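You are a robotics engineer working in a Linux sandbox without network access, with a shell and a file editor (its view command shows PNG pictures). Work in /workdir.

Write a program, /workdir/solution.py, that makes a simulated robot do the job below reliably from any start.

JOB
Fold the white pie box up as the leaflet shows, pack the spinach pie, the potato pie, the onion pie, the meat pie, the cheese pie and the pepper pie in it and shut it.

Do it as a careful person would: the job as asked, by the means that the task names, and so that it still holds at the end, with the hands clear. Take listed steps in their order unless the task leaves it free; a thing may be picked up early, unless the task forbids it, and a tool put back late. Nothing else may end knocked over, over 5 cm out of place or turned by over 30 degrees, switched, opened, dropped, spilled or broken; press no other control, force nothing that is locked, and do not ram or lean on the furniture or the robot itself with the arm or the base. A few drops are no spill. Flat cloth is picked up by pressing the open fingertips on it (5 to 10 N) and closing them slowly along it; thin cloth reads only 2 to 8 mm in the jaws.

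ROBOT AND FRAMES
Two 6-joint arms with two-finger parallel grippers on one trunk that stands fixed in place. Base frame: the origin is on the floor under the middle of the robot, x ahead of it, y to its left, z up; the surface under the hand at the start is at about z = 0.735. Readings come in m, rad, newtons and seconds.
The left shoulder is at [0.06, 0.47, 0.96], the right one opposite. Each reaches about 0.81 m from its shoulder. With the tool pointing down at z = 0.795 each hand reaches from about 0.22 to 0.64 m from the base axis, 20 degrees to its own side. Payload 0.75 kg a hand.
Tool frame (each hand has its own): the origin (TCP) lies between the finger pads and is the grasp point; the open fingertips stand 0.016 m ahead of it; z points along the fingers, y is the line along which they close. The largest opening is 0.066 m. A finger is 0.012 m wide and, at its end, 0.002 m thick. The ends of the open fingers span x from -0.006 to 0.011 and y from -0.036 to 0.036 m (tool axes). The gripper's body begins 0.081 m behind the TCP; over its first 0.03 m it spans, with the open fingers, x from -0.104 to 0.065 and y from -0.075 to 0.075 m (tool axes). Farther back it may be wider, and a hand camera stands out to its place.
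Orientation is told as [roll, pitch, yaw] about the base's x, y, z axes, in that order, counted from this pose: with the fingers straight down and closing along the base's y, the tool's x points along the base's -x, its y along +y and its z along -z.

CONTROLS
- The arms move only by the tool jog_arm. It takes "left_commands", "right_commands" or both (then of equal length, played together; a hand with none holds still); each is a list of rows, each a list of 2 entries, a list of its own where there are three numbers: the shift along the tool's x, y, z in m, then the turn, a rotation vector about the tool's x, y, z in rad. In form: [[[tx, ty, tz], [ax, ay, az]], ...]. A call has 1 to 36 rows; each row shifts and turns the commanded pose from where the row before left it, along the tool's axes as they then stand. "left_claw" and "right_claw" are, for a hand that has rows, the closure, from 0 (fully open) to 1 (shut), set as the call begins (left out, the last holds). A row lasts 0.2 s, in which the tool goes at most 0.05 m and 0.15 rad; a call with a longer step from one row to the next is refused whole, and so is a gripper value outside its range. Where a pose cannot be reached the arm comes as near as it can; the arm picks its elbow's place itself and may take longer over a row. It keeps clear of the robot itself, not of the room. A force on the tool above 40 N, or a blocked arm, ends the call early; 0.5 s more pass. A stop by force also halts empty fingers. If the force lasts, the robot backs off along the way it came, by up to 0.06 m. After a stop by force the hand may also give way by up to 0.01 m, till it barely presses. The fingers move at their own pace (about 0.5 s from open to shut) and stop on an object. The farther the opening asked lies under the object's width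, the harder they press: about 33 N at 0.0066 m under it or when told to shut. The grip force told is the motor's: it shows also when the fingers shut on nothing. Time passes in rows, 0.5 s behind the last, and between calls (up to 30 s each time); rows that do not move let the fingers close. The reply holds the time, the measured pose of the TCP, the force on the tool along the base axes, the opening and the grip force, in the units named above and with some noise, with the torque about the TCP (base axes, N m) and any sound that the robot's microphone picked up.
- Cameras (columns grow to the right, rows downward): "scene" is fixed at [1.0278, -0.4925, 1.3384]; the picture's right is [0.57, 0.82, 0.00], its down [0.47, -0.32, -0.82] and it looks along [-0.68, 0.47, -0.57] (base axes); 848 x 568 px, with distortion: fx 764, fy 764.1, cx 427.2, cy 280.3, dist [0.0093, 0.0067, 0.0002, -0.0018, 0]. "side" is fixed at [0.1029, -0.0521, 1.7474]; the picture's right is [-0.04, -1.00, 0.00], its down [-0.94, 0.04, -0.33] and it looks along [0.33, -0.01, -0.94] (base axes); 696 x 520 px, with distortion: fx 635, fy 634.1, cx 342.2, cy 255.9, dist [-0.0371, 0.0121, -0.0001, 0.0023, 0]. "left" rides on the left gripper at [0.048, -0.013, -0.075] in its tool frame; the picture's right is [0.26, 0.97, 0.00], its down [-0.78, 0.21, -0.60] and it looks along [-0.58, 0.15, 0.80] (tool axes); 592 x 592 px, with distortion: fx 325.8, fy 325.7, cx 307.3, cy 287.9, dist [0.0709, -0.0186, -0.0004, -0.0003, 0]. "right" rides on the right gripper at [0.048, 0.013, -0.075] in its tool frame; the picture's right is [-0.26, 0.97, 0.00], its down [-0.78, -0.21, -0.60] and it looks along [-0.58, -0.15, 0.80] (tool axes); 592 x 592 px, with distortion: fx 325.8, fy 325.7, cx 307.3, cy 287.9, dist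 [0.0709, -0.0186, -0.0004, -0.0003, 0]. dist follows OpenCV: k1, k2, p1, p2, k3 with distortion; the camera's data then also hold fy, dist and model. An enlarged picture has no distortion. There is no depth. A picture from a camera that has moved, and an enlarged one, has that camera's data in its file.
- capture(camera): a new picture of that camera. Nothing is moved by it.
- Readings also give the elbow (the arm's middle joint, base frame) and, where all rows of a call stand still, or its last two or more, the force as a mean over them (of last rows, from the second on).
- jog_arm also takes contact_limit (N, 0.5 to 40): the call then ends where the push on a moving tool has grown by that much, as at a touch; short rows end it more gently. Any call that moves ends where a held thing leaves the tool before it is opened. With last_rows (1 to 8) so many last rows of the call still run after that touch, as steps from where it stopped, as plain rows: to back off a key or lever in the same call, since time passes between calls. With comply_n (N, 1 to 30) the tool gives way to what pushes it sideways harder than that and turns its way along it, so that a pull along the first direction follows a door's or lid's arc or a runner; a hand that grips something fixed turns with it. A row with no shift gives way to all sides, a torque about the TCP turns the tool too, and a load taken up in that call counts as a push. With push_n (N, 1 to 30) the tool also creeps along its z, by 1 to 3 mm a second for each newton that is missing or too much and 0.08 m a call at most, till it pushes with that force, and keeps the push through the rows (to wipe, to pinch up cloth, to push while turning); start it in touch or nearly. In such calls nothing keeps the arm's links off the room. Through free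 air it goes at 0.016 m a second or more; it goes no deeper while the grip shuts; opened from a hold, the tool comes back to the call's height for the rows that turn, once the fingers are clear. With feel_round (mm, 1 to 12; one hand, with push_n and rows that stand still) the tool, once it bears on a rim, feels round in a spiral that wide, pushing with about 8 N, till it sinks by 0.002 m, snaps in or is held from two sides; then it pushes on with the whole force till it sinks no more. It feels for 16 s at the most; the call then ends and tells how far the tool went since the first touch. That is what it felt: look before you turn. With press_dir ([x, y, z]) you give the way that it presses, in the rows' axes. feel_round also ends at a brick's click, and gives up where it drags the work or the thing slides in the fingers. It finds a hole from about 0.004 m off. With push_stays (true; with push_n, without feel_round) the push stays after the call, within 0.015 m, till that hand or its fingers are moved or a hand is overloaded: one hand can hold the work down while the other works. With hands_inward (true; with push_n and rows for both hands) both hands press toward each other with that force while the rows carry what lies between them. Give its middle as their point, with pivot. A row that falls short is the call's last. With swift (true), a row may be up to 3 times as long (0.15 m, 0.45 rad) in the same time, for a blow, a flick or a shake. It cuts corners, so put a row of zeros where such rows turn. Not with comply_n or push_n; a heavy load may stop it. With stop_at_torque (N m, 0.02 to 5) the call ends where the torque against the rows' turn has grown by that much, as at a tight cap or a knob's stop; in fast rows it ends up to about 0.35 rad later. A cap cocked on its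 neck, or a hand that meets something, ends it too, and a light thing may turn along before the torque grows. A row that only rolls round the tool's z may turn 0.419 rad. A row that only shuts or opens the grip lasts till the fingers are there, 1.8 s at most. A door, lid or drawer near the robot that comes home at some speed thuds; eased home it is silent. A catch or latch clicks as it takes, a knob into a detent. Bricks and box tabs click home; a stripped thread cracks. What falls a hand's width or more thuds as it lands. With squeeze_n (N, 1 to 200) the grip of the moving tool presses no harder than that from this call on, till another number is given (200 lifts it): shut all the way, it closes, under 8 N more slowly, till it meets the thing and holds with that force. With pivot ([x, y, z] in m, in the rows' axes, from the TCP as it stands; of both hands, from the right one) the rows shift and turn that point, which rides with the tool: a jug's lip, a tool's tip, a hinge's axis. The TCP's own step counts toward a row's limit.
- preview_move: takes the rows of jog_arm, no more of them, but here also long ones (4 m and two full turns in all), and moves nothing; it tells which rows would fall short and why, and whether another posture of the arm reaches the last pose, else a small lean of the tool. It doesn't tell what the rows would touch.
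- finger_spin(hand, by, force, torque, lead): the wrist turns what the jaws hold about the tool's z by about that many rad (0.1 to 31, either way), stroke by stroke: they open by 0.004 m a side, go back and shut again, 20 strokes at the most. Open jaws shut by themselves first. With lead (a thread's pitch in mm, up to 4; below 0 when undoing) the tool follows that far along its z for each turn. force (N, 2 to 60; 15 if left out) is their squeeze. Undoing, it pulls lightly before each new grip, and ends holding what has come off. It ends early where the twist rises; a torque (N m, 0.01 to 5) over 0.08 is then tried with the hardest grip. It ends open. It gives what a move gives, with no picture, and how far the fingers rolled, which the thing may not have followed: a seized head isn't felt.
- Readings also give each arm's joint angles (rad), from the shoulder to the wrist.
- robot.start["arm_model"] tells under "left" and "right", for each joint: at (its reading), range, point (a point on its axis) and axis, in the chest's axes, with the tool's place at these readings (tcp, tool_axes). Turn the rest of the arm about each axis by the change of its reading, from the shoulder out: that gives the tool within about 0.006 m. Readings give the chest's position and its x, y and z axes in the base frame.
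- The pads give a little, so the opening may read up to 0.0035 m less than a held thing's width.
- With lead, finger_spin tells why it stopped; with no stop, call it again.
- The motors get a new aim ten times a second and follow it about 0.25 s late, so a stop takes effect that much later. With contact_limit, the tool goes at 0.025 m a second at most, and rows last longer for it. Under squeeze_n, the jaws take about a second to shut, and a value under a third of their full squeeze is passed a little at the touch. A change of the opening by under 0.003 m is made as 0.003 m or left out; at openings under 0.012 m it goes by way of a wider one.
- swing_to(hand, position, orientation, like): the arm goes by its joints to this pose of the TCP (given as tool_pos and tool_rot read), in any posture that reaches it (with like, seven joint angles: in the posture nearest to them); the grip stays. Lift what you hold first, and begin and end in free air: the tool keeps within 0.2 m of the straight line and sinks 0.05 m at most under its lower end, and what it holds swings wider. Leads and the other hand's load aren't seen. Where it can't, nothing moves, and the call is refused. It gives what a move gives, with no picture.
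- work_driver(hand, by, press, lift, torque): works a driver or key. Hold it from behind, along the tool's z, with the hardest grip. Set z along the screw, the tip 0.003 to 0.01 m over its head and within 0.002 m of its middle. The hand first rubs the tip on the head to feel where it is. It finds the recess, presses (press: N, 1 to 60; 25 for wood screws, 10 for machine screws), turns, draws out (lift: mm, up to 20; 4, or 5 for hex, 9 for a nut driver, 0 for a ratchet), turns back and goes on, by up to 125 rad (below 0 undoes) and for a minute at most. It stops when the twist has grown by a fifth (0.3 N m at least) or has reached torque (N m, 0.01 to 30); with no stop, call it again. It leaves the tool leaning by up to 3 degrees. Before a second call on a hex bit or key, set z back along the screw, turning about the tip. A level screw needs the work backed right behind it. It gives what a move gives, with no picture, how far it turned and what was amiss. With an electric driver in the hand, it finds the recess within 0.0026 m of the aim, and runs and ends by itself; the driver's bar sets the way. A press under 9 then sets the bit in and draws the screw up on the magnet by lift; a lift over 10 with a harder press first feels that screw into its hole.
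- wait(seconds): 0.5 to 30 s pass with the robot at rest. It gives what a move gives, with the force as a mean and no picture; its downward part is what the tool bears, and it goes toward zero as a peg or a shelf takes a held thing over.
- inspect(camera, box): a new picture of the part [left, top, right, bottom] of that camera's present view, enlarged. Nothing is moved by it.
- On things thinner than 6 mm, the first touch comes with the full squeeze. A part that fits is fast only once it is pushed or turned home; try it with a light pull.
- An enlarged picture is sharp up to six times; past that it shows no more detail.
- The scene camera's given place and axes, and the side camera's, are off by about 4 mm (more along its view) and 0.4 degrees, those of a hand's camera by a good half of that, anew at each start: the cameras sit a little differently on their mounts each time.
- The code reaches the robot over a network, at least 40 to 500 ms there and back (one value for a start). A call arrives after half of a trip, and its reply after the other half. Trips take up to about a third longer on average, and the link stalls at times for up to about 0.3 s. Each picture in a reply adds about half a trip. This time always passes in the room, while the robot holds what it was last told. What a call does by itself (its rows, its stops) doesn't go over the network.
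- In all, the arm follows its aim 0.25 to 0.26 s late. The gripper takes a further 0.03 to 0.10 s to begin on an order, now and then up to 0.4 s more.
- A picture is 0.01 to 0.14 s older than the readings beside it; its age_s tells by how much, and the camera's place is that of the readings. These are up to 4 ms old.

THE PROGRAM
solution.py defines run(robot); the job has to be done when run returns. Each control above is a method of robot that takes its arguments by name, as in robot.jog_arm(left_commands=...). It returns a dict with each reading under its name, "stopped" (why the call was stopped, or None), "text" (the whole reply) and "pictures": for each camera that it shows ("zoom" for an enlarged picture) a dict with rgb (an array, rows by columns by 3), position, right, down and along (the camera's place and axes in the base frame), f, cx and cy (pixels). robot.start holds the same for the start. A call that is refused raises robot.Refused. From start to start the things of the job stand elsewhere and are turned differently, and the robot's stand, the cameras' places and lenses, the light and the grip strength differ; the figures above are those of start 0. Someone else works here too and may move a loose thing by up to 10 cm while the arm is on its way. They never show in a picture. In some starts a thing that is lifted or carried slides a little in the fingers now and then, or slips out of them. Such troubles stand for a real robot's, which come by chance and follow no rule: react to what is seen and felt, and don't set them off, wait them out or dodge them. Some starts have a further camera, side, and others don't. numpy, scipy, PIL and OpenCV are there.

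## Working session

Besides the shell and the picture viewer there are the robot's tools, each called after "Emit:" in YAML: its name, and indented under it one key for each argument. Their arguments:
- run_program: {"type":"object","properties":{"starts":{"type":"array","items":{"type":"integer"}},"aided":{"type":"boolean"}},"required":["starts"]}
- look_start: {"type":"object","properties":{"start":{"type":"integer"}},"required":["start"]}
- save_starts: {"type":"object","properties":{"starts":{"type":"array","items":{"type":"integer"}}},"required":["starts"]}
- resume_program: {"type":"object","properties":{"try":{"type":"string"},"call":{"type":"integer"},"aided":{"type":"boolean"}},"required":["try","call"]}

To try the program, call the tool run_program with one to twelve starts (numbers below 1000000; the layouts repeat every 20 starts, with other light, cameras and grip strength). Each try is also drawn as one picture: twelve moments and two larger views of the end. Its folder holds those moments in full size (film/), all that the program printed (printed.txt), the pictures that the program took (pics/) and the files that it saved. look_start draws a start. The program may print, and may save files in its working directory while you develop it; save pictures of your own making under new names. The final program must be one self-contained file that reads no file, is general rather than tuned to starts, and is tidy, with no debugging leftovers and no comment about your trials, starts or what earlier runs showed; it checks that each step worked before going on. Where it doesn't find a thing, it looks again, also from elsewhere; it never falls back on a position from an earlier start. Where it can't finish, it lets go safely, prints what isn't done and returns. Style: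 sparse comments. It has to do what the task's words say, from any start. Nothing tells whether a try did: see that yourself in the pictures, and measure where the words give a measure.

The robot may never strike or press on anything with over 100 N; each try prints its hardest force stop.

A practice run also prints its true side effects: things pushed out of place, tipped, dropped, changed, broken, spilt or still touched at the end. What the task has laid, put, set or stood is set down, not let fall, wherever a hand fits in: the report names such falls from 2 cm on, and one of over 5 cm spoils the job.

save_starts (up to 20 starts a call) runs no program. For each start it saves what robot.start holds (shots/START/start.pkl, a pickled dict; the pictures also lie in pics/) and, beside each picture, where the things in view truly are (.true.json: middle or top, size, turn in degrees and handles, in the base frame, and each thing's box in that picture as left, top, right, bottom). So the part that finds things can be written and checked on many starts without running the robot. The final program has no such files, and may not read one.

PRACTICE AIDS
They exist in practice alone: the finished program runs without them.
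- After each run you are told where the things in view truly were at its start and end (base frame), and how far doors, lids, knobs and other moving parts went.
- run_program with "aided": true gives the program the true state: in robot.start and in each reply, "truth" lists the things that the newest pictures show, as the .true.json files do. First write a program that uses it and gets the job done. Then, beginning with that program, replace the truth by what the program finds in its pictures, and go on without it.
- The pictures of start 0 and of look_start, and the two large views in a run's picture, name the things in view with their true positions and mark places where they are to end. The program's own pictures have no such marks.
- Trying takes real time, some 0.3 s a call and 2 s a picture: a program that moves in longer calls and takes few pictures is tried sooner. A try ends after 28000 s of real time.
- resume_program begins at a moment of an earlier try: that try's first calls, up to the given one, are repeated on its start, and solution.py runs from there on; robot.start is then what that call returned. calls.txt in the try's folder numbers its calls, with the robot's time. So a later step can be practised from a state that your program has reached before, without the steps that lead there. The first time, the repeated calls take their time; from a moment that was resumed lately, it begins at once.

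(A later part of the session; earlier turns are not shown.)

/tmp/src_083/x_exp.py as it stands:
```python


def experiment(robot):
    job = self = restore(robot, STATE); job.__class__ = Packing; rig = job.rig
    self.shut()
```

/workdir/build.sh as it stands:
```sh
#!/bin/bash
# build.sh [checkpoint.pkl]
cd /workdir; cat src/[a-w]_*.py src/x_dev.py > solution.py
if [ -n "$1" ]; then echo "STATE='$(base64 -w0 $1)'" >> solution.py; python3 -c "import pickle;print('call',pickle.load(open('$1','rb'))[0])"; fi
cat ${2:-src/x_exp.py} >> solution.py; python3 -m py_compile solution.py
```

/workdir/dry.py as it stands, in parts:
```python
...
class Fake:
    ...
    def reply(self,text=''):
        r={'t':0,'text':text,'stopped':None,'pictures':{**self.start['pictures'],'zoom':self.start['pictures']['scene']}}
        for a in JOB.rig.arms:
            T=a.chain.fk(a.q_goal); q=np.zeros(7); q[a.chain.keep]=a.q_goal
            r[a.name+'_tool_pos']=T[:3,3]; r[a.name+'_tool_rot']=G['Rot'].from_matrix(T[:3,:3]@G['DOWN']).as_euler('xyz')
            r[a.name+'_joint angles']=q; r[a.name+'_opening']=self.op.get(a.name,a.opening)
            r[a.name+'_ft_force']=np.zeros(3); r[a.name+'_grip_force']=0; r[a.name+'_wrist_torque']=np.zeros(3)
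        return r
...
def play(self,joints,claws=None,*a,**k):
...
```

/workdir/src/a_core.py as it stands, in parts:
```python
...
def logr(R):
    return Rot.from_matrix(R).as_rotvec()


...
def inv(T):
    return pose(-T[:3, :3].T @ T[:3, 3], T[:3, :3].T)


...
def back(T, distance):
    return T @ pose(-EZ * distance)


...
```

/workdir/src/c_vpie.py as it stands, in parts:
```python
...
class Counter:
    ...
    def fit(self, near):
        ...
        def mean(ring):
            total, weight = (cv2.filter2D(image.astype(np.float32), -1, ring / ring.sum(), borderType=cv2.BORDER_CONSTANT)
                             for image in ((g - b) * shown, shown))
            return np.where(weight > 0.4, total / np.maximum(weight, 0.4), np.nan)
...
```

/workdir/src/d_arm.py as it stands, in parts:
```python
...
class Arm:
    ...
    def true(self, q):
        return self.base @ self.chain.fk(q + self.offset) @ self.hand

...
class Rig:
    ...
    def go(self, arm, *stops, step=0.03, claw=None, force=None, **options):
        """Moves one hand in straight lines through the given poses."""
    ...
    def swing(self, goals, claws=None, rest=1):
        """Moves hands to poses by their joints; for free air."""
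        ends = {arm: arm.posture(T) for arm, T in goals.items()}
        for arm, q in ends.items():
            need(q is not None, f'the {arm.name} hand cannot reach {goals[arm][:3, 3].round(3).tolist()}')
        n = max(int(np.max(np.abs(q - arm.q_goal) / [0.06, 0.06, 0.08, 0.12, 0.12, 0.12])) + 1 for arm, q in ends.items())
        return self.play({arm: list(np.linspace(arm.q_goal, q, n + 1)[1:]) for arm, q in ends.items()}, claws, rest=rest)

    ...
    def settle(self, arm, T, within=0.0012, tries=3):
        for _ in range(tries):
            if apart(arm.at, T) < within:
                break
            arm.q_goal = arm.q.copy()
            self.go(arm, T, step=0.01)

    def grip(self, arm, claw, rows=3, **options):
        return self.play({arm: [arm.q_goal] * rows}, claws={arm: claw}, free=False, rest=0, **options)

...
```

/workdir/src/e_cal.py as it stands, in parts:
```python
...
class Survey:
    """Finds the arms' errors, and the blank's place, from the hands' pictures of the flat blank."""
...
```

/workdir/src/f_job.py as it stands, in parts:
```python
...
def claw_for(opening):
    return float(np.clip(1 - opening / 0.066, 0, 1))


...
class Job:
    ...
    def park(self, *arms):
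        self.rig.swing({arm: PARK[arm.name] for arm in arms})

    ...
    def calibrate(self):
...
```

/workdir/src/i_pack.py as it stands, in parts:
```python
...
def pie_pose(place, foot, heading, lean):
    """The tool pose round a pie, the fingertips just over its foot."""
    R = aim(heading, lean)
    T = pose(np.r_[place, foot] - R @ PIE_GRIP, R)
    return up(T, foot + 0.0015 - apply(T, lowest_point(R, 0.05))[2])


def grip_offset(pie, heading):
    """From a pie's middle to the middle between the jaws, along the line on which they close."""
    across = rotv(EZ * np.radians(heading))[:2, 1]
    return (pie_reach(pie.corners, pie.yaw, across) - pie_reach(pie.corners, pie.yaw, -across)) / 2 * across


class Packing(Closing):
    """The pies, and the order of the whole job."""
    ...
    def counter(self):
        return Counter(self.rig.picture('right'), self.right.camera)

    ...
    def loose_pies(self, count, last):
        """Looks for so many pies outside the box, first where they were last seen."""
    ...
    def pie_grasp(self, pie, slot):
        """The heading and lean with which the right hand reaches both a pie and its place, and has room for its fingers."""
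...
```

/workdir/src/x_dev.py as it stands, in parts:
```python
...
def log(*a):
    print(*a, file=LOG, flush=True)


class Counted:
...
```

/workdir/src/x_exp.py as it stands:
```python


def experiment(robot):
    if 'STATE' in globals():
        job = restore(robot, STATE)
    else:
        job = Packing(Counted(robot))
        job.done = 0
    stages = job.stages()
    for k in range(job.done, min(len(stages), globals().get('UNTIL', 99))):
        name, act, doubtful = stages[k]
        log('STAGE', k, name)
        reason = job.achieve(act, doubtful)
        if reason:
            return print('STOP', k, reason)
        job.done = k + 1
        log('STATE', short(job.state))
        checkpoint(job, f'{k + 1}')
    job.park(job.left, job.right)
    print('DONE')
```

```bash
cd /workdir && for r in 60 62 74 75 77 78 79 67 50; do echo $r $(grep -h '^gripped' runs/091_start$r/log.txt | python3 -c "
import sys,re
for l in sys.stdin:
    x=[float(a) for a in re.findall(r'-?\d+\.?\d*',l)]; print('%.1f/%.1fN/z%.1f'%(x[0]*1000,x[1],x[4]),end=' ')"); done
```

```text
60 42.8/3.2N/z-0.2 43.7/2.7N/z-0.2 43.1/2.3N/z0.5 38.6/2.8N/z-0.4 40.3/1.8N/z1.0 42.3/2.0N/z-1.9
62 40.1/4.4N/z0.9 42.5/2.8N/z0.1 44.5/1.8N/z-0.9 38.1/3.2N/z0.6 39.1/2.5N/z-1.2 39.4/2.8N/z-0.7
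74 39.2/4.8N/z0.8 42.5/2.5N/z1.0 42.5/3.2N/z0.8 39.2/2.4N/z-0.8 38.5/2.6N/z0.8 38.9/2.2N/z-1.3
75 43.7/1.9N/z0.8 40.5/4.1N/z-0.2 40.8/4.0N/z-1.2 36.6/4.2N/z-0.4 38.9/2.1N/z-0.3 37.9/2.9N/z-0.1
77 37.4/4.0N/z0.1 42.5/2.5N/z0.6 41.0/2.6N/z0.2 38.9/2.1N/z0.2 38.2/2.9N/z-0.1 38.9/1.9N/z0.3
78 43.7/1.6N/z0.3 43.7/2.7N/z0.3 39.4/4.8N/z0.4 39.2/2.4N/z-0.2 39.2/2.8N/z-0.2 39.4/2.8N/z-0.8
79 42.9/1.9N/z-0.2 40.8/3.4N/z-0.2 40.5/2.9N/z-1.6 36.3/4.8N/z-0.2 38.4/3.1N/z-0.2 36.3/4.6N/z2.1
67 40.2/4.1N/z-0.4 41.7/3.4N/z0.5 40.2/3.6N/z0.3 39.3/2.1N/z0.7 37.8/3.5N/z-0.2 36.0/4.0N/z-1.5
50 42.7/3.0N/z0.2 44.6/1.8N/z0.1 42.6/3.1N/z-0.8 39.2/2.1N/z-0.3 39.0/2.4N/z-0.1 39.0/2.5N/z-0.4
```

```bash
cd /workdir && cat > /tmp/expg.py <<'E'


def experiment(robot):
    job = Packing(Counted(robot))
    rig, arm = job.rig, job.right
    _solve = Survey.solve
    def solve(self):
        worst = _solve(self)
        out = []
        for a, q, C, weight in self.shots:
            D = inv(a.true(q) @ a.mount @ C) @ self.blank
            out.append(np.sqrt(((weight @ np.r_[D[:3, 3], logr(D[:3, :3])]) ** 2).mean()))
        log('solve', rig.robot.n, np.array(out), (D[:3, 3] * 1000).round(1), np.degrees(logr(D[:3, :3])).round(1))
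        pickle.dump([(a.name, q, C, w, a.mount) for a, q, C, w in self.shots], open('shots.pkl', 'wb'))
        return 0
    Survey.solve = solve
    job.calibrate()
    job.park(job.left)
    pies = job.loose_pies(6, [])
    job.state['y'] += 0.1
    job.state['yaw'] = 0
    def series(n, claw, **o):
        out = []
        for k in range(n):
            if k == 0:
                rig.grip(arm, claw, rows=1, **o)
            else:
                rig.play({arm: [arm.q_goal]}, free=False, rest=0)
            out.append('%.1f/%.1f' % (arm.opening * 1000, rig.reply['right_grip_force']))
        return ' '.join(out)
    for pie in pies[:5]:
        heading, lean = job.pie_grasp(pie, 3)
        T = pie_pose(pie.place + grip_offset(pie, heading), pie.foot, heading, lean)
        rig.swing({arm: back(T, 0.075)}, claws={arm: 0})
        rig.go(arm, back(T, 0.04), step=0.015)
        pie = job.counter().fit(pie.place)
        T = pie_pose(pie.place + grip_offset(pie, heading), pie.foot, heading, lean)
        rig.go(arm, back(T, 0.025), T, step=0.01)
        rig.settle(arm, T)
        w = 0.0415 if pie.corners == 3 else 0.038
        log(pie.name, 'pos', series(4, claw_for(w), squeeze_n=3), '| shut', series(3, 1, squeeze_n=3))
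        rig.grip(arm, 0, squeeze_n=200)
        log(pie.name, 'sq2', series(4, 1, squeeze_n=2), '| again', series(2, 1, squeeze_n=2))
        rig.grip(arm, 0, squeeze_n=200)
        log(pie.name, 'sq3', series(4, 1, squeeze_n=3), '| again', series(2, 1, squeeze_n=3))
        rig.grip(arm, 0, squeeze_n=200)
        rig.go(arm, back(T, 0.08))
    print('DONE')
E
./build.sh "" /tmp/expg.py
```

```text
(no output)
```

Emit:
run_program:
  starts: [73,77,75]
  aided: true

```text
start 73: the program ran to its end; ended at 289 s after 184 calls; force stops 0; side effects: none; picture: runs/092_start73/film.png
truly, at the start (base frame, m): white pie box middle [0.437, 0.024, 0.736], turned -1.0 degrees; spinach pie middle [0.407, -0.229, 0.75], turned -99.0 degrees; white pie box inside top [0.437, 0.026, 0.738], turned -1.0 degrees; potato pie middle [0.487, -0.234, 0.75], turned -90.0 degrees; onion pie middle [0.567, -0.24, 0.75], turned -81.0 degrees; meat pie middle [0.406, -0.31, 0.75], turned -99.0 degrees; cheese pie middle [0.486, -0.314, 0.75], turned -90.0 degrees; pepper pie middle [0.565, -0.319, 0.75], turned -81.0 degrees; bowl grommet middle [0.337, -0.45, 0.755], turned -90.0 degrees; pierced wind cover middle [0.432, -0.455, 0.77], turned -90.0 degrees; baking tray middle [0.488, -0.275, 0.739], turned -93.0 degrees; white pie box left side middle [0.323, 0.027, 0.736], turned to 0.0 degrees (shut 90.0, open 0.0); white pie box left back ear middle [0.326, 0.144, 0.736], turned to 0.0 degrees (shut 90.0, open 0.0); brass shaft sleeve middle [0.332, -0.53, 0.775], turned -90.0 degrees; white pie box inner wall middle [0.433, -0.143, 0.736], turned to 0.0 degrees (shut 90.0, open 0.0); white pie box back wall middle [0.439, 0.142, 0.736], turned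 to -0.0 degrees (shut 90.0, open 0.0)
truly, at the end (base frame, m): white pie box middle [0.437, 0.024, 0.736], turned -1.0 degrees; spinach pie middle [0.408, -0.229, 0.75], turned -100.0 degrees; white pie box inside top [0.437, 0.026, 0.738], turned -1.0 degrees; potato pie middle [0.49, -0.234, 0.75], turned -91.0 degrees; onion pie middle [0.567, -0.24, 0.75], turned -81.0 degrees; meat pie middle [0.411, -0.31, 0.75], turned -99.0 degrees; cheese pie middle [0.488, -0.314, 0.75], turned -89.0 degrees; pepper pie middle [0.567, -0.319, 0.75], turned -82.0 degrees; baking tray middle [0.488, -0.274, 0.739], turned -93.0 degrees; white pie box inner wall middle [0.433, -0.143, 0.736], turned to 0.0 degrees (shut 90.0, open 0.0); white pie box wall top middle [0.433, -0.119, 0.736], turned to 0.0 degrees (shut 90.0, open 0.0); white pie box right front ear middle [0.547, -0.099, 0.736], turned to -0.0 degrees (shut 90.0, open 0.0); white pie box front wall middle [0.434, -0.094, 0.736], turned to -0.0 degrees (shut 90.0, open 0.0); pierced wind cover middle [0.432, -0.455, 0.77], turned -90.0 degrees; white pie box left front ear middle [0.321, -0.094, 0.736], turned to -0.0 degrees (shut 90.0, open 0.0); white pie box left lid wing middle [0.338, 0.261, 0.736], turned to 0.0 degrees (shut 90.0, open 0.0)
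truly, parts that move: white pie box left side turns from 90 (shut) to 0 (open) degrees: 0 at the start, 0 to 0 on the way, 0 at the end; white pie box left back ear turns from 90 (shut) to 0 (open) degrees: 0 at the start, 0 to 0 on the way, 0 at the end; white pie box inner wall turns from 90 (shut) to 0 (open) degrees: 0 at the start, 0 to 0 on the way, 0 at the end; white pie box back wall turns from 90 (shut) to 0 (open) degrees: -0 at the start, -0 to -0 on the way, -0 at the end; white pie box left front ear turns from 90 (shut) to 0 (open) degrees: -0 at the start, -0 to -0 on the way, -0 at the end; white pie box front wall turns from 90 (shut) to 0 (open) degrees: -0 at the start, -0 to -0 on the way, -0 at the end; white pie box wall top turns from 90 (shut) to 0 (open) degrees: 0 at the start, 0 to 0 on the way, 0 at the end; white pie box left lid wing turns from 90 (shut) to 0 (open) degrees: 0 at the start, 0 to 0 on the way, 0 at the end
DONE

start 77: the program ran to its end; ended at 300 s after 193 calls; force stops 0; side effects: potato pie broken; picture: runs/092_start77/film.png
truly, at the start (base frame, m): white pie box middle [0.437, 0.036, 0.736], turned 23.0 degrees; spinach pie middle [0.403, -0.239, 0.75], turned -98.0 degrees; white pie box inside top [0.437, 0.038, 0.738], turned 23.0 degrees; potato pie middle [0.483, -0.242, 0.75], turned -89.0 degrees; onion pie middle [0.563, -0.246, 0.75], turned -80.0 degrees; meat pie middle [0.403, -0.319, 0.75], turned -98.0 degrees; cheese pie middle [0.483, -0.322, 0.75], turned -89.0 degrees; pepper pie middle [0.563, -0.326, 0.75], turned -80.0 degrees; white pie box left side middle [0.333, -0.008, 0.736], turned to 0.0 degrees (shut 90.0, open 0.0); white pie box left back ear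 middle [0.288, 0.101, 0.736], turned to 0.0 degrees (shut 90.0, open 0.0); white pie box back wall middle [0.392, 0.145, 0.736], turned to -0.0 degrees (shut 90.0, open 0.0); white pie box left front ear middle [0.379, -0.119, 0.736], turned to 0.0 degrees (shut 90.0, open 0.0); white pie box front wall middle [0.483, -0.073, 0.736], turned to -0.0 degrees (shut 90.0, open 0.0); bowl grommet middle [0.337, -0.45, 0.755], turned -90.0 degrees; white pie box wall top middle [0.492, -0.096, 0.736], turned to 0.0 degrees (shut 90.0, open 0.0); pierced wind cover middle [0.432, -0.455, 0.77], turned -90.0 degrees
truly, at the end (base frame, m): white pie box middle [0.437, 0.036, 0.736], turned 23.0 degrees; spinach pie middle [0.405, -0.237, 0.75], turned -97.0 degrees; white pie box inside top [0.437, 0.038, 0.738], turned 23.0 degrees; potato pie middle [0.48, -0.241, 0.75], turned -90.0 degrees; onion pie middle [0.563, -0.246, 0.75], turned -80.0 degrees; meat pie middle [0.406, -0.316, 0.75], turned -98.0 degrees; cheese pie middle [0.485, -0.321, 0.75], turned -89.0 degrees; pepper pie middle [0.565, -0.325, 0.75], turned -81.0 degrees; baking tray middle [0.485, -0.282, 0.739], turned -92.0 degrees; white pie box inner wall middle [0.502, -0.119, 0.736], turned to 0.0 degrees (shut 90.0, open 0.0); white pie box wall top middle [0.492, -0.096, 0.736], turned to 0.0 degrees (shut 90.0, open 0.0); white pie box left front ear middle [0.379, -0.119, 0.736], turned to 0.0 degrees (shut 90.0, open 0.0); white pie box front wall middle [0.483, -0.073, 0.736], turned to -0.0 degrees (shut 90.0, open 0.0); pierced wind cover middle [0.432, -0.455, 0.77], turned -90.0 degrees; white pie box lid flap middle [0.307, 0.35, 0.736], turned to 0.0 degrees (shut 90.0, open 0.0);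 bowl grommet middle [0.337, -0.45, 0.755], turned -90.0 degrees
truly, parts that move: white pie box left side turns from 90 (shut) to 0 (open) degrees: 0 at the start, 0 to 0 on the way, 0 at the end; white pie box left back ear turns from 90 (shut) to 0 (open) degrees: 0 at the start, 0 to 0 on the way, 0 at the end; white pie box back wall turns from 90 (shut) to 0 (open) degrees: -0 at the start, -0 to -0 on the way, -0 at the end; white pie box left front ear turns from 90 (shut) to 0 (open) degrees: 0 at the start, 0 to 0 on the way, 0 at the end; white pie box front wall turns from 90 (shut) to 0 (open) degrees: -0 at the start, -0 to -0 on the way, -0 at the end; white pie box wall top turns from 90 (shut) to 0 (open) degrees: 0 at the start, 0 to 0 on the way, 0 at the end; white pie box inner wall turns from 90 (shut) to 0 (open) degrees: 0 at the start, 0 to 0 on the way, 0 at the end; white pie box right side turns from 90 (shut) to 0 (open) degrees: 0 at the start, 0 to 0 on the way, 0 at the end
DONE

start 75: the program ran to its end; ended at 264 s after 188 calls; force stops 0; side effects: none; picture: runs/092_start75/film.png
truly, at the start (base frame, m): white pie box middle [0.481, 0.016, 0.736], turned -4.0 degrees; spinach pie middle [0.408, -0.245, 0.75], turned -94.0 degrees; white pie box inside top [0.481, 0.018, 0.738], turned -4.0 degrees; potato pie middle [0.488, -0.243, 0.75], turned -85.0 degrees; onion pie middle [0.568, -0.241, 0.75], turned -76.0 degrees; meat pie middle [0.414, -0.326, 0.75], turned -94.0 degrees; cheese pie middle [0.494, -0.323, 0.75], turned -85.0 degrees; pepper pie middle [0.574, -0.32, 0.75], turned -76.0 degrees; white pie box left side middle [0.368, 0.024, 0.736], turned to 0.0 degrees (shut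 90.0, open 0.0); white pie box left front ear middle [0.36, -0.096, 0.736], turned to 0.0 degrees (shut 90.0, open 0.0); pierced wind cover middle [0.432, -0.455, 0.77], turned -90.0 degrees; brass shaft sleeve middle [0.332, -0.53, 0.775], turned -90.0 degrees; bowl grommet middle [0.337, -0.45, 0.755], turned -90.0 degrees; clay pipe bowl middle [0.412, -0.555, 0.772], turned -90.0 degrees; white pie box left back ear middle [0.377, 0.141, 0.736], turned to 0.0 degrees (shut 90.0, open 0.0); white pie box front wall middle [0.473, -0.102, 0.736], turned to -0.0 degrees (shut 90.0, open 0.0)
truly, at the end (base frame, m): white pie box middle [0.481, 0.016, 0.736], turned -4.0 degrees; spinach pie middle [0.41, -0.244, 0.75], turned -93.0 degrees; white pie box inside top [0.481, 0.018, 0.738], turned -4.0 degrees; potato pie middle [0.491, -0.241, 0.75], turned -85.0 degrees; onion pie middle [0.567, -0.241, 0.75], turned -76.0 degrees; meat pie middle [0.42, -0.324, 0.75], turned -94.0 degrees; cheese pie middle [0.494, -0.323, 0.75], turned -87.0 degrees; pepper pie middle [0.575, -0.32, 0.75], turned -76.0 degrees; baking tray middle [0.492, -0.283, 0.739], turned -88.0 degrees; white pie box inner wall middle [0.47, -0.151, 0.736], turned to 0.0 degrees (shut 90.0, open 0.0); white pie box wall top middle [0.472, -0.126, 0.736], turned to 0.0 degrees (shut 90.0, open 0.0); pierced wind cover middle [0.432, -0.455, 0.77], turned -90.0 degrees; white pie box front wall middle [0.473, -0.102, 0.736], turned to -0.0 degrees (shut 90.0, open 0.0); white pie box right front ear middle [0.586, -0.111, 0.736], turned to 0.0 degrees (shut 90.0, open 0.0); white pie box left front ear middle [0.36, -0.096, 0.736], turned to 0.0 degrees (shut 90.0, open 0.0); bowl grommet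 middle [0.337, -0.45, 0.755], turned -90.0 degrees
truly, parts that move: white pie box left side turns from 90 (shut) to 0 (open) degrees: 0 at the start, 0 to 0 on the way, 0 at the end; white pie box left front ear turns from 90 (shut) to 0 (open) degrees: 0 at the start, 0 to 0 on the way, 0 at the end; white pie box left back ear turns from 90 (shut) to 0 (open) degrees: 0 at the start, 0 to 0 on the way, 0 at the end; white pie box front wall turns from 90 (shut) to 0 (open) degrees: -0 at the start, -0 to -0 on the way, -0 at the end; white pie box wall top turns from 90 (shut) to 0 (open) degrees: 0 at the start, 0 to 0 on the way, 0 at the end; white pie box back wall turns from 90 (shut) to 0 (open) degrees: -0 at the start, -0 to -0 on the way, -0 at the end; white pie box left lid wing turns from 90 (shut) to 0 (open) degrees: 0 at the start, 0 to 0 on the way, 0 at the end; white pie box lid turns from 90 (shut) to 0 (open) degrees: 0 at the start, 0 to 0 on the way, 0 at the end
DONE
```

```bash
cd /workdir && wc -l src/* && for s in 73 77 75; do echo == $s; tail -60 runs/092_start$s/log.txt | cut -c1-400; done
```

```text
   120 src/a_core.py
   154 src/b_box.py
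   127 src/c_see.py
   216 src/c_track.py
   101 src/c_vpie.py
   234 src/d_arm.py
    53 src/e_cal.py
   273 src/f_job.py
   251 src/g_fold.py
   168 src/h_lid.py
   217 src/i_pack.py
   160 src/x_dev.py
    20 src/x_exp.py
  2094 total
== 73
solve 7 [0.] [ 0. -0. -0.] [-0. -0. -0.]
solve 9 [0.18 0.2 ] [0.1 0.2 0.2] [ 0.  0. -0.]
solve 11 [0.22 0.23 0.2 ] [ 0.2 -0.  -0.1] [ 0.  -0.1  0. ]
solve 13 [0.32 0.33 0.17 0.31] [0.1 0.2 0.2] [ 0.  -0.1 -0. ]
solve 15 [0.3  0.45 0.17 0.4  0.65] [-0.9 -0.1  0.6] [ 0.3 -0.2  0.3]
solve 17 [0.32 0.49 0.19 0.41 0.61 0.23] [-0.  -0.1  0.1] [-0.  -0.1  0.1]
solve 19 [0.38 0.44 0.23 0.28 0.71 0.4  0.72] [-0.6  0.1  0.5] [ 0.1  0.  -0.2]
left 7 x=436 y=20 yaw=-1
solve 22 [0.38 0.44 0.23 0.29 0.72 0.4  0.72 0.01] [ 0. -0. -0.] [-0. -0. -0.]
solve 24 [0.38 0.44 0.23 0.29 0.72 0.4  0.72 0.37 0.41] [ 0.2  0.1 -0.2] [ 0.  -0.1  0. ]
solve 26 [0.38 0.45 0.23 0.29 0.72 0.4  0.72 0.38 0.46 0.17] [-0.2 -0.  -0. ] [0. 0. 0.]
solve 28 [0.38 0.45 0.23 0.29 0.72 0.4  0.72 0.34 0.51 0.44 0.42] [-0.  -0.2  0.1] [ 0.   0.1 -0. ]
solve 30 [0.39 0.45 0.23 0.29 0.72 0.4  0.72 0.86 0.47 0.4  0.84 7.74] [-7.3  3.5 11.9] [-3.5  0.9 -3. ]
solve 32 [0.39 0.45 0.23 0.29 0.72 0.4  0.72 0.63 0.42 0.38 0.8  8.07 0.62] [ 0.8 -0.1  0. ] [0.  0.1 0.1]
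solve 34 [0.4  0.45 0.23 0.29 0.72 0.4  0.72 0.5  0.61 0.52 1.44 8.34 0.83 3.56] [-1.   1.2 -4. ] [-0.3  1.5  0.3]
right 7 x=434 y=21 yaw=-1
solve 39 [0.36 0.5  0.23 0.28 0.7  0.39 0.75 0.51 0.61 0.52 1.44 8.34 0.83 3.56 0.27] [ 0.1 -0.1 -0.2] [-0.  -0.1 -0. ]
solve 39 [0.36 0.5  0.23 0.28 0.7  0.39 0.75 0.51 0.61 0.52 1.44 8.34 0.83 3.56 0.27] [ 0.1 -0.1 -0.2] [-0.  -0.1 -0. ]
cal 0 [[  2.7   -1.59   3.33   2.88  -5.82 -39.7    0.2    1.29  -1.49   4.18  -2.2   -0.22  -0.13  -0.01   0.1    1.85  -0.98   0.12]
 [  7.33 -13.3    8.4  -18.2   20.71  51.74  -0.2   -1.29  -4.54   0.02   2.     0.22  -0.12  -0.12  -0.11   1.5    0.32   0.16]]
scene 626 0.91
side 719 0.94
pies 44 loose mea(0.91 401,-314 e-5,-4) che(0.91 481,-317 e-5,-3) spi(0.87 403,-236 e-4,-7) pep(0.77 560,-322 e-5,-3) pot(0.73 484,-239 e-3,-5) oni(0.66 564,-244 e-3,-4)
meat pos 44.1/0.1 39.7/2.9 39.5/2.5 39.5/2.5 | shut 39.5/2.2 39.5/2.0 39.5/2.7
meat sq2 41.4/1.5 39.7/2.1 39.7/2.3 39.7/2.4 | again 39.7/1.9 39.7/2.5
meat sq3 39.5/0.1 39.9/2.3 39.9/2.1 39.9/2.4 | again 39.9/2.4 39.9/2.3
cheese pos 42.8/3.0 38.8/2.5 39.3/2.3 39.1/3.3 | shut 39.1/2.6 39.1/2.4 39.3/2.3
cheese sq2 40.9/1.0 41.0/2.0 41.0/2.1 41.0/1.2 | again 41.0/1.6 41.0/1.4
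cheese sq3 41.8/6.4 40.3/2.9 40.3/1.5 40.3/1.7 | again 40.3/2.0 40.3/2.8
spinach pos 48.6/0.3 44.5/1.8 44.6/1.7 44.6/2.0 | shut 44.6/2.3 44.6/1.8 44.6/2.1
spinach sq2 44.8/4.3 43.5/2.0 43.5/2.2 43.5/2.2 | again 43.5/3.2 43.5/1.6
spinach sq3 45.4/2.3 45.2/1.0 45.2/1.1 45.2/1.1 | again 45.2/2.2 45.2/1.2
pepper pos 48.6/0.0 39.7/1.0 39.9/1.9 39.9/1.7 | shut 39.9/1.7 39.9/2.4 39.9/2.1
pepper sq2 41.4/1.8 37.2/7.1 38.2/3.2 38.2/3.1 | again 38.2/3.2 38.2/3.2
pepper sq3 39.7/7.6 39.5/1.9 39.5/2.6 39.7/2.5 | again 39.7/2.2 39.7/1.5
potato pos 47.9/2.4 42.4/1.1 42.9/2.2 42.9/3.1 | shut 42.9/2.5 42.9/2.2 42.9/2.8
potato sq2 46.5/6.4 42.6/2.0 42.9/3.0 42.9/2.5 | again 42.9/2.3 42.9/2.8
potato sq3 43.5/0.3 42.8/2.6 42.8/3.0 42.8/3.1 | again 42.8/3.1 42.8/3.1
== 77
solve 8 [0.01] [-0. -0. -0.] [-0.  0. -0.]
solve 10 [0.2  0.33] [-0.2  0.3  0.2] [-0.2  0.2 -0.1]
solve 12 [0.38 0.45 0.53] [ 0.1 -0.3  0.1] [0.2 0.1 0.1]
solve 14 [0.5  0.54 1.03 0.39] [ 0.1  0.1 -0.1] [-0.  -0.1 -0. ]
solve 16 [0.54 0.54 1.   0.61 0.61] [-0.2  0.   0.3] [ 0.2 -0.1  0.2]
solve 18 [0.53 0.57 0.96 0.56 0.78 0.38] [ 0.2 -0.1  0.3] [-0.   0.  -0.1]
solve 20 [0.55 0.61 0.95 0.6  0.87 0.29 0.77] [0.1 0.  1. ] [ 0.1 -0.2 -0.2]
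left 7 x=440 y=30 yaw=22
solve 23 [0.56 0.61 0.95 0.61 0.88 0.29 0.77 0.01] [ 0. -0. -0.] [-0. -0. -0.]
solve 25 [0.56 0.61 0.95 0.62 0.88 0.29 0.77 0.34 0.39] [ 0.3 -0.4 -0.1] [-0.1 -0.1  0. ]
solve 27 [0.56 0.61 0.95 0.62 0.88 0.29 0.78 0.35 0.53 0.18] [-0.2 -0.   0. ] [0.  0.1 0. ]
solve 29 [0.56 0.61 0.95 0.62 0.88 0.29 0.78 0.35 0.59 0.23 0.37] [-0.   0.1  0.1] [ 0.1  0.1 -0.1]
solve 31 [0.56 0.61 0.95 0.62 0.88 0.29 0.78 0.41 0.56 0.18 0.51 0.63] [ 0.3 -0.1 -1. ] [ 0.1 -0.3  0.1]
solve 33 [0.56 0.61 0.95 0.62 0.88 0.29 0.77 0.4  0.6  0.18 0.54 0.75 0.5 ] [0.2 0.3 0. ] [-0.1 -0.1 -0.1]
solve 35 [0.56 0.61 0.95 0.62 0.88 0.29 0.77 0.4  0.68 0.2  0.54 0.79 0.4  0.49] [-0.1  0.5 -0. ] [-0.   0.1 -0.1]
right 7 x=438 y=29 yaw=22
solve 40 [0.4  0.61 1.01 0.62 0.89 0.3  0.79 0.4  0.68 0.2  0.54 0.79 0.4  0.49 0.32] [ 0.2  0.  -0.2] [-0.1 -0.   0. ]
solve 40 [0.4  0.61 1.01 0.62 0.89 0.3  0.79 0.4  0.68 0.2  0.54 0.79 0.4  0.49 0.32] [ 0.2  0.  -0.2] [-0.1 -0.   0. ]
cal 0 [[  4.17  -8.5    8.13  23.77 -19.6   58.04  -0.11   0.31   1.05   2.52   4.24  -0.16  -0.     0.16   0.06  -1.16  -2.06  -0.18]
 [  1.49   5.83   0.37 -42.73   8.29   4.21   0.11  -0.31  -0.32   0.5   -3.93   0.17  -0.21  -0.22   0.07   3.28  -1.34   0.01]]
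scene 426 0.71
side 674 0.88
pies 47 loose pep(0.96 559,-334 e-4,-8) che(0.94 479,-330 e-4,-8) mea(0.90 398,-325 e-5,-6) spi(0.90 402,-247 e-1,-8) pot(0.87 482,-252 e-1,-10) oni(0.80 563,-256 e0,-10)
STOPPED stopped in row 1 (right hand): the held thing left the tool; the commanded pose is now the measured one
pepper pos 55.9/0.1 43.0/5.3 38.2/2.1 38.2/2.0 | shut 38.2/2.1 38.2/2.3 38.2/2.4
pepper sq2 40.6/6.1 38.9/2.1 38.9/1.6 38.9/1.9 | again 38.9/2.1 38.9/1.9
pepper sq3 39.4/5.8 38.2/2.4 38.2/3.0 38.2/1.8 | again 38.2/2.4 38.2/3.1
STOPPED stopped in row 1 (right hand): the held thing left the tool; the commanded pose is now the measured one
cheese pos 57.1/0.1 43.0/2.4 38.2/1.6 37.9/1.5 | shut 36.2/2.4 36.5/2.5 36.5/3.1
cheese sq2 39.6/0.7 34.8/3.3 35.0/3.3 35.0/3.8 | again 35.0/3.4 35.0/4.0
cheese sq3 39.6/7.9 36.7/2.5 36.7/2.3 36.7/2.7 | again 36.7/2.6 36.7/2.1
STOPPED stopped in row 1 (right hand): the held thing left the tool; the commanded pose is now the measured one
meat pos 49.7/0.1 40.6/6.6 38.2/2.6 38.2/2.7 | shut 38.2/2.9 38.2/2.5 38.2/2.7
meat sq2 39.6/4.0 38.9/2.5 38.9/1.6 38.9/2.5 | again 38.9/2.4 38.9/1.9
meat sq3 39.8/3.9 38.9/2.3 38.9/2.5 38.9/1.9 | again 38.9/2.3 38.9/1.9
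STOPPED stopped in row 1 (right hand): the held thing left the tool; the commanded pose is now the measured one
spinach pos 49.9/0.1 43.7/1.9 40.3/3.7 40.3/4.1 | shut 40.3/4.2 40.3/3.7 40.3/3.6
spinach sq2 45.6/1.3 41.8/2.6 42.0/3.0 42.0/2.6 | again 42.0/3.2 42.0/1.8
spinach sq3 44.4/3.4 38.9/1.0 38.9/3.9 38.9/4.1 | again 38.9/4.2 38.9/4.3
STOPPED stopped in row 1 (right hand): the held thing left the tool; the commanded pose is now the measured one
STOPPED stopped in row 1 (right hand): the held thing left the tool; the commanded pose is now the measured one
potato pos 49.9/0.1 43.7/1.7 41.8/2.3 41.5/1.4 | shut 37.2/9.2 36.7/4.0 36.7/5.3
potato sq2 38.2/7.4 36.7/5.3 37.2/4.6 37.2/4.5 | again 37.2/4.9 37.2/4.5
potato sq3 40.8/0.3 36.2/11.9 36.5/5.6 36.5/5.7 | again 36.5/5.5 36.5/5.2
== 75
solve 7 [0.02] [ 0. -0.  0.] [-0. -0. -0.]
solve 9 [0.23 0.24] [-0.1 -0.1  0.2] [0. 0. 0.]
solve 11 [0.25 0.24 0.07] [0.  0.  0.1] [ 0.  0. -0.]
solve 13 [0.26 0.23 0.3  0.26] [ 0. -0. -0.] [ 0.  -0.1  0. ]
solve 15 [0.29 0.33 0.32 0.27 0.7 ] [-0.4 -0.6 -0. ] [ 0.1 -0.2  0.2]
solve 17 [0.4  0.36 0.36 0.25 0.62 0.47] [ 0.2 -0.3  0.2] [ 0.1 -0.1 -0. ]
solve 19 [0.38 0.37 0.39 0.33 0.72 0.56 0.61] [ 0.3 -0.4  0.1] [ 0.   0.2 -0.2]
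left 7 x=493 y=24 yaw=-3
solve 22 [0.38 0.38 0.39 0.33 0.73 0.57 0.61 0.02] [-0.  0.  0.] [0. 0. 0.]
solve 24 [0.38 0.38 0.39 0.33 0.73 0.57 0.6  0.37 0.59] [ 0.3  0.1 -0.4] [-0.1 -0.2  0. ]
solve 26 [0.38 0.38 0.39 0.33 0.73 0.57 0.6  0.42 0.61 0.32] [-0.3 -0.3 -0. ] [-0. -0.  0.]
solve 28 [0.38 0.38 0.39 0.33 0.73 0.57 0.6  0.4  0.67 0.49 0.38] [-0.1 -0.1 -0.1] [-0.   0.1 -0.1]
solve 30 [0.38 0.38 0.39 0.33 0.73 0.57 0.6  0.33 0.74 0.45 0.49 0.43] [-0.4 -0.1  0.9] [-0.1  0.2 -0. ]
solve 32 [0.38 0.38 0.39 0.33 0.73 0.57 0.6  0.2  0.84 0.48 0.54 0.45 0.52] [0.  0.7 0.1] [-0.  0. -0.]
right 6 x=486 y=19 yaw=-4
solve 39 [0.33 0.38 0.4  0.34 0.74 0.6  0.59 0.19 0.83 0.48 0.53 0.45 0.53 0.21] [ 0.1 -0.   0.1] [-0. -0. -0.]
solve 39 [0.33 0.38 0.4  0.34 0.74 0.6  0.59 0.19 0.83 0.48 0.53 0.45 0.53 0.21] [ 0.1 -0.   0.1] [-0. -0. -0.]
cal 0 [[ 12.91   2.25   0.22 -57.5  -18.46  50.69  -0.84   0.05  -0.69   3.61  -1.02  -0.2   -0.26   0.14   0.06  -0.33   2.09  -0.16]
 [ -7.03  -1.77  -7.85  41.81  -4.76   6.44   0.84  -0.05   0.19   3.35   3.3    0.2   -0.22   0.01  -0.07  -2.34  -2.04   0.02]]
scene 374 0.96
side 752 0.94
pies 46 loose mea(0.95 420,-324 e6,2) pep(0.94 581,-318 e7,2) che(0.93 500,-321 e6,2) spi(0.87 417,-245 e9,-0) pot(0.87 497,-242 e9,1) oni(0.84 577,-239 e9,2)
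meat pos 48.6/0.0 41.3/5.7 39.0/2.6 39.0/1.5 | shut 39.0/2.0 39.0/2.3 39.0/2.3
meat sq2 37.9/7.5 35.2/4.4 36.2/3.8 36.3/4.3 | again 36.3/4.6 36.3/4.2
meat sq3 39.8/4.5 38.9/2.2 38.9/1.5 38.9/2.0 | again 38.9/1.8 38.9/1.8
STOPPED stopped in row 1 (right hand): the held thing left the tool; the commanded pose is now the measured one
pepper pos 46.9/0.0 40.4/5.3 38.1/2.5 38.1/3.0 | shut 38.1/2.8 38.1/2.6 38.1/3.0
pepper sq2 40.5/7.0 38.9/1.7 38.9/1.6 38.9/2.2 | again 38.9/2.2 38.9/1.8
pepper sq3 39.8/7.3 37.9/2.3 37.9/2.3 37.9/2.8 | again 37.9/2.5 37.9/2.9
cheese pos 51.0/0.1 40.8/7.3 39.1/2.8 39.1/2.5 | shut 39.1/3.0 39.1/3.6 39.1/3.1
cheese sq2 39.1/4.2 38.5/3.4 38.5/3.2 38.5/3.4 | again 38.5/3.3 38.5/2.7
cheese sq3 39.3/6.5 38.2/2.8 38.2/2.9 38.2/2.6 | again 38.2/2.8 38.2/2.9
spinach pos 54.1/0.2 45.9/1.0 42.4/2.9 42.4/2.5 | shut 42.4/2.4 42.4/2.8 42.4/2.9
spinach sq2 44.5/5.1 43.3/2.2 43.3/2.0 43.3/2.0 | again 43.3/1.7 43.3/1.6
spinach sq3 43.9/6.5 42.6/2.3 42.6/2.1 42.6/2.2 | again 42.6/2.4 42.6/3.0
potato pos 55.6/0.0 45.1/5.8 43.5/2.3 43.5/2.0 | shut 43.5/1.9 43.5/2.1 43.5/2.5
potato sq2 40.9/7.7 41.3/3.7 41.3/3.4 41.4/3.6 | again 41.4/4.2 41.4/4.2
potato sq3 44.1/7.1 42.4/2.7 42.4/3.3 42.6/2.7 | again 42.6/3.2 42.6/3.1
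```

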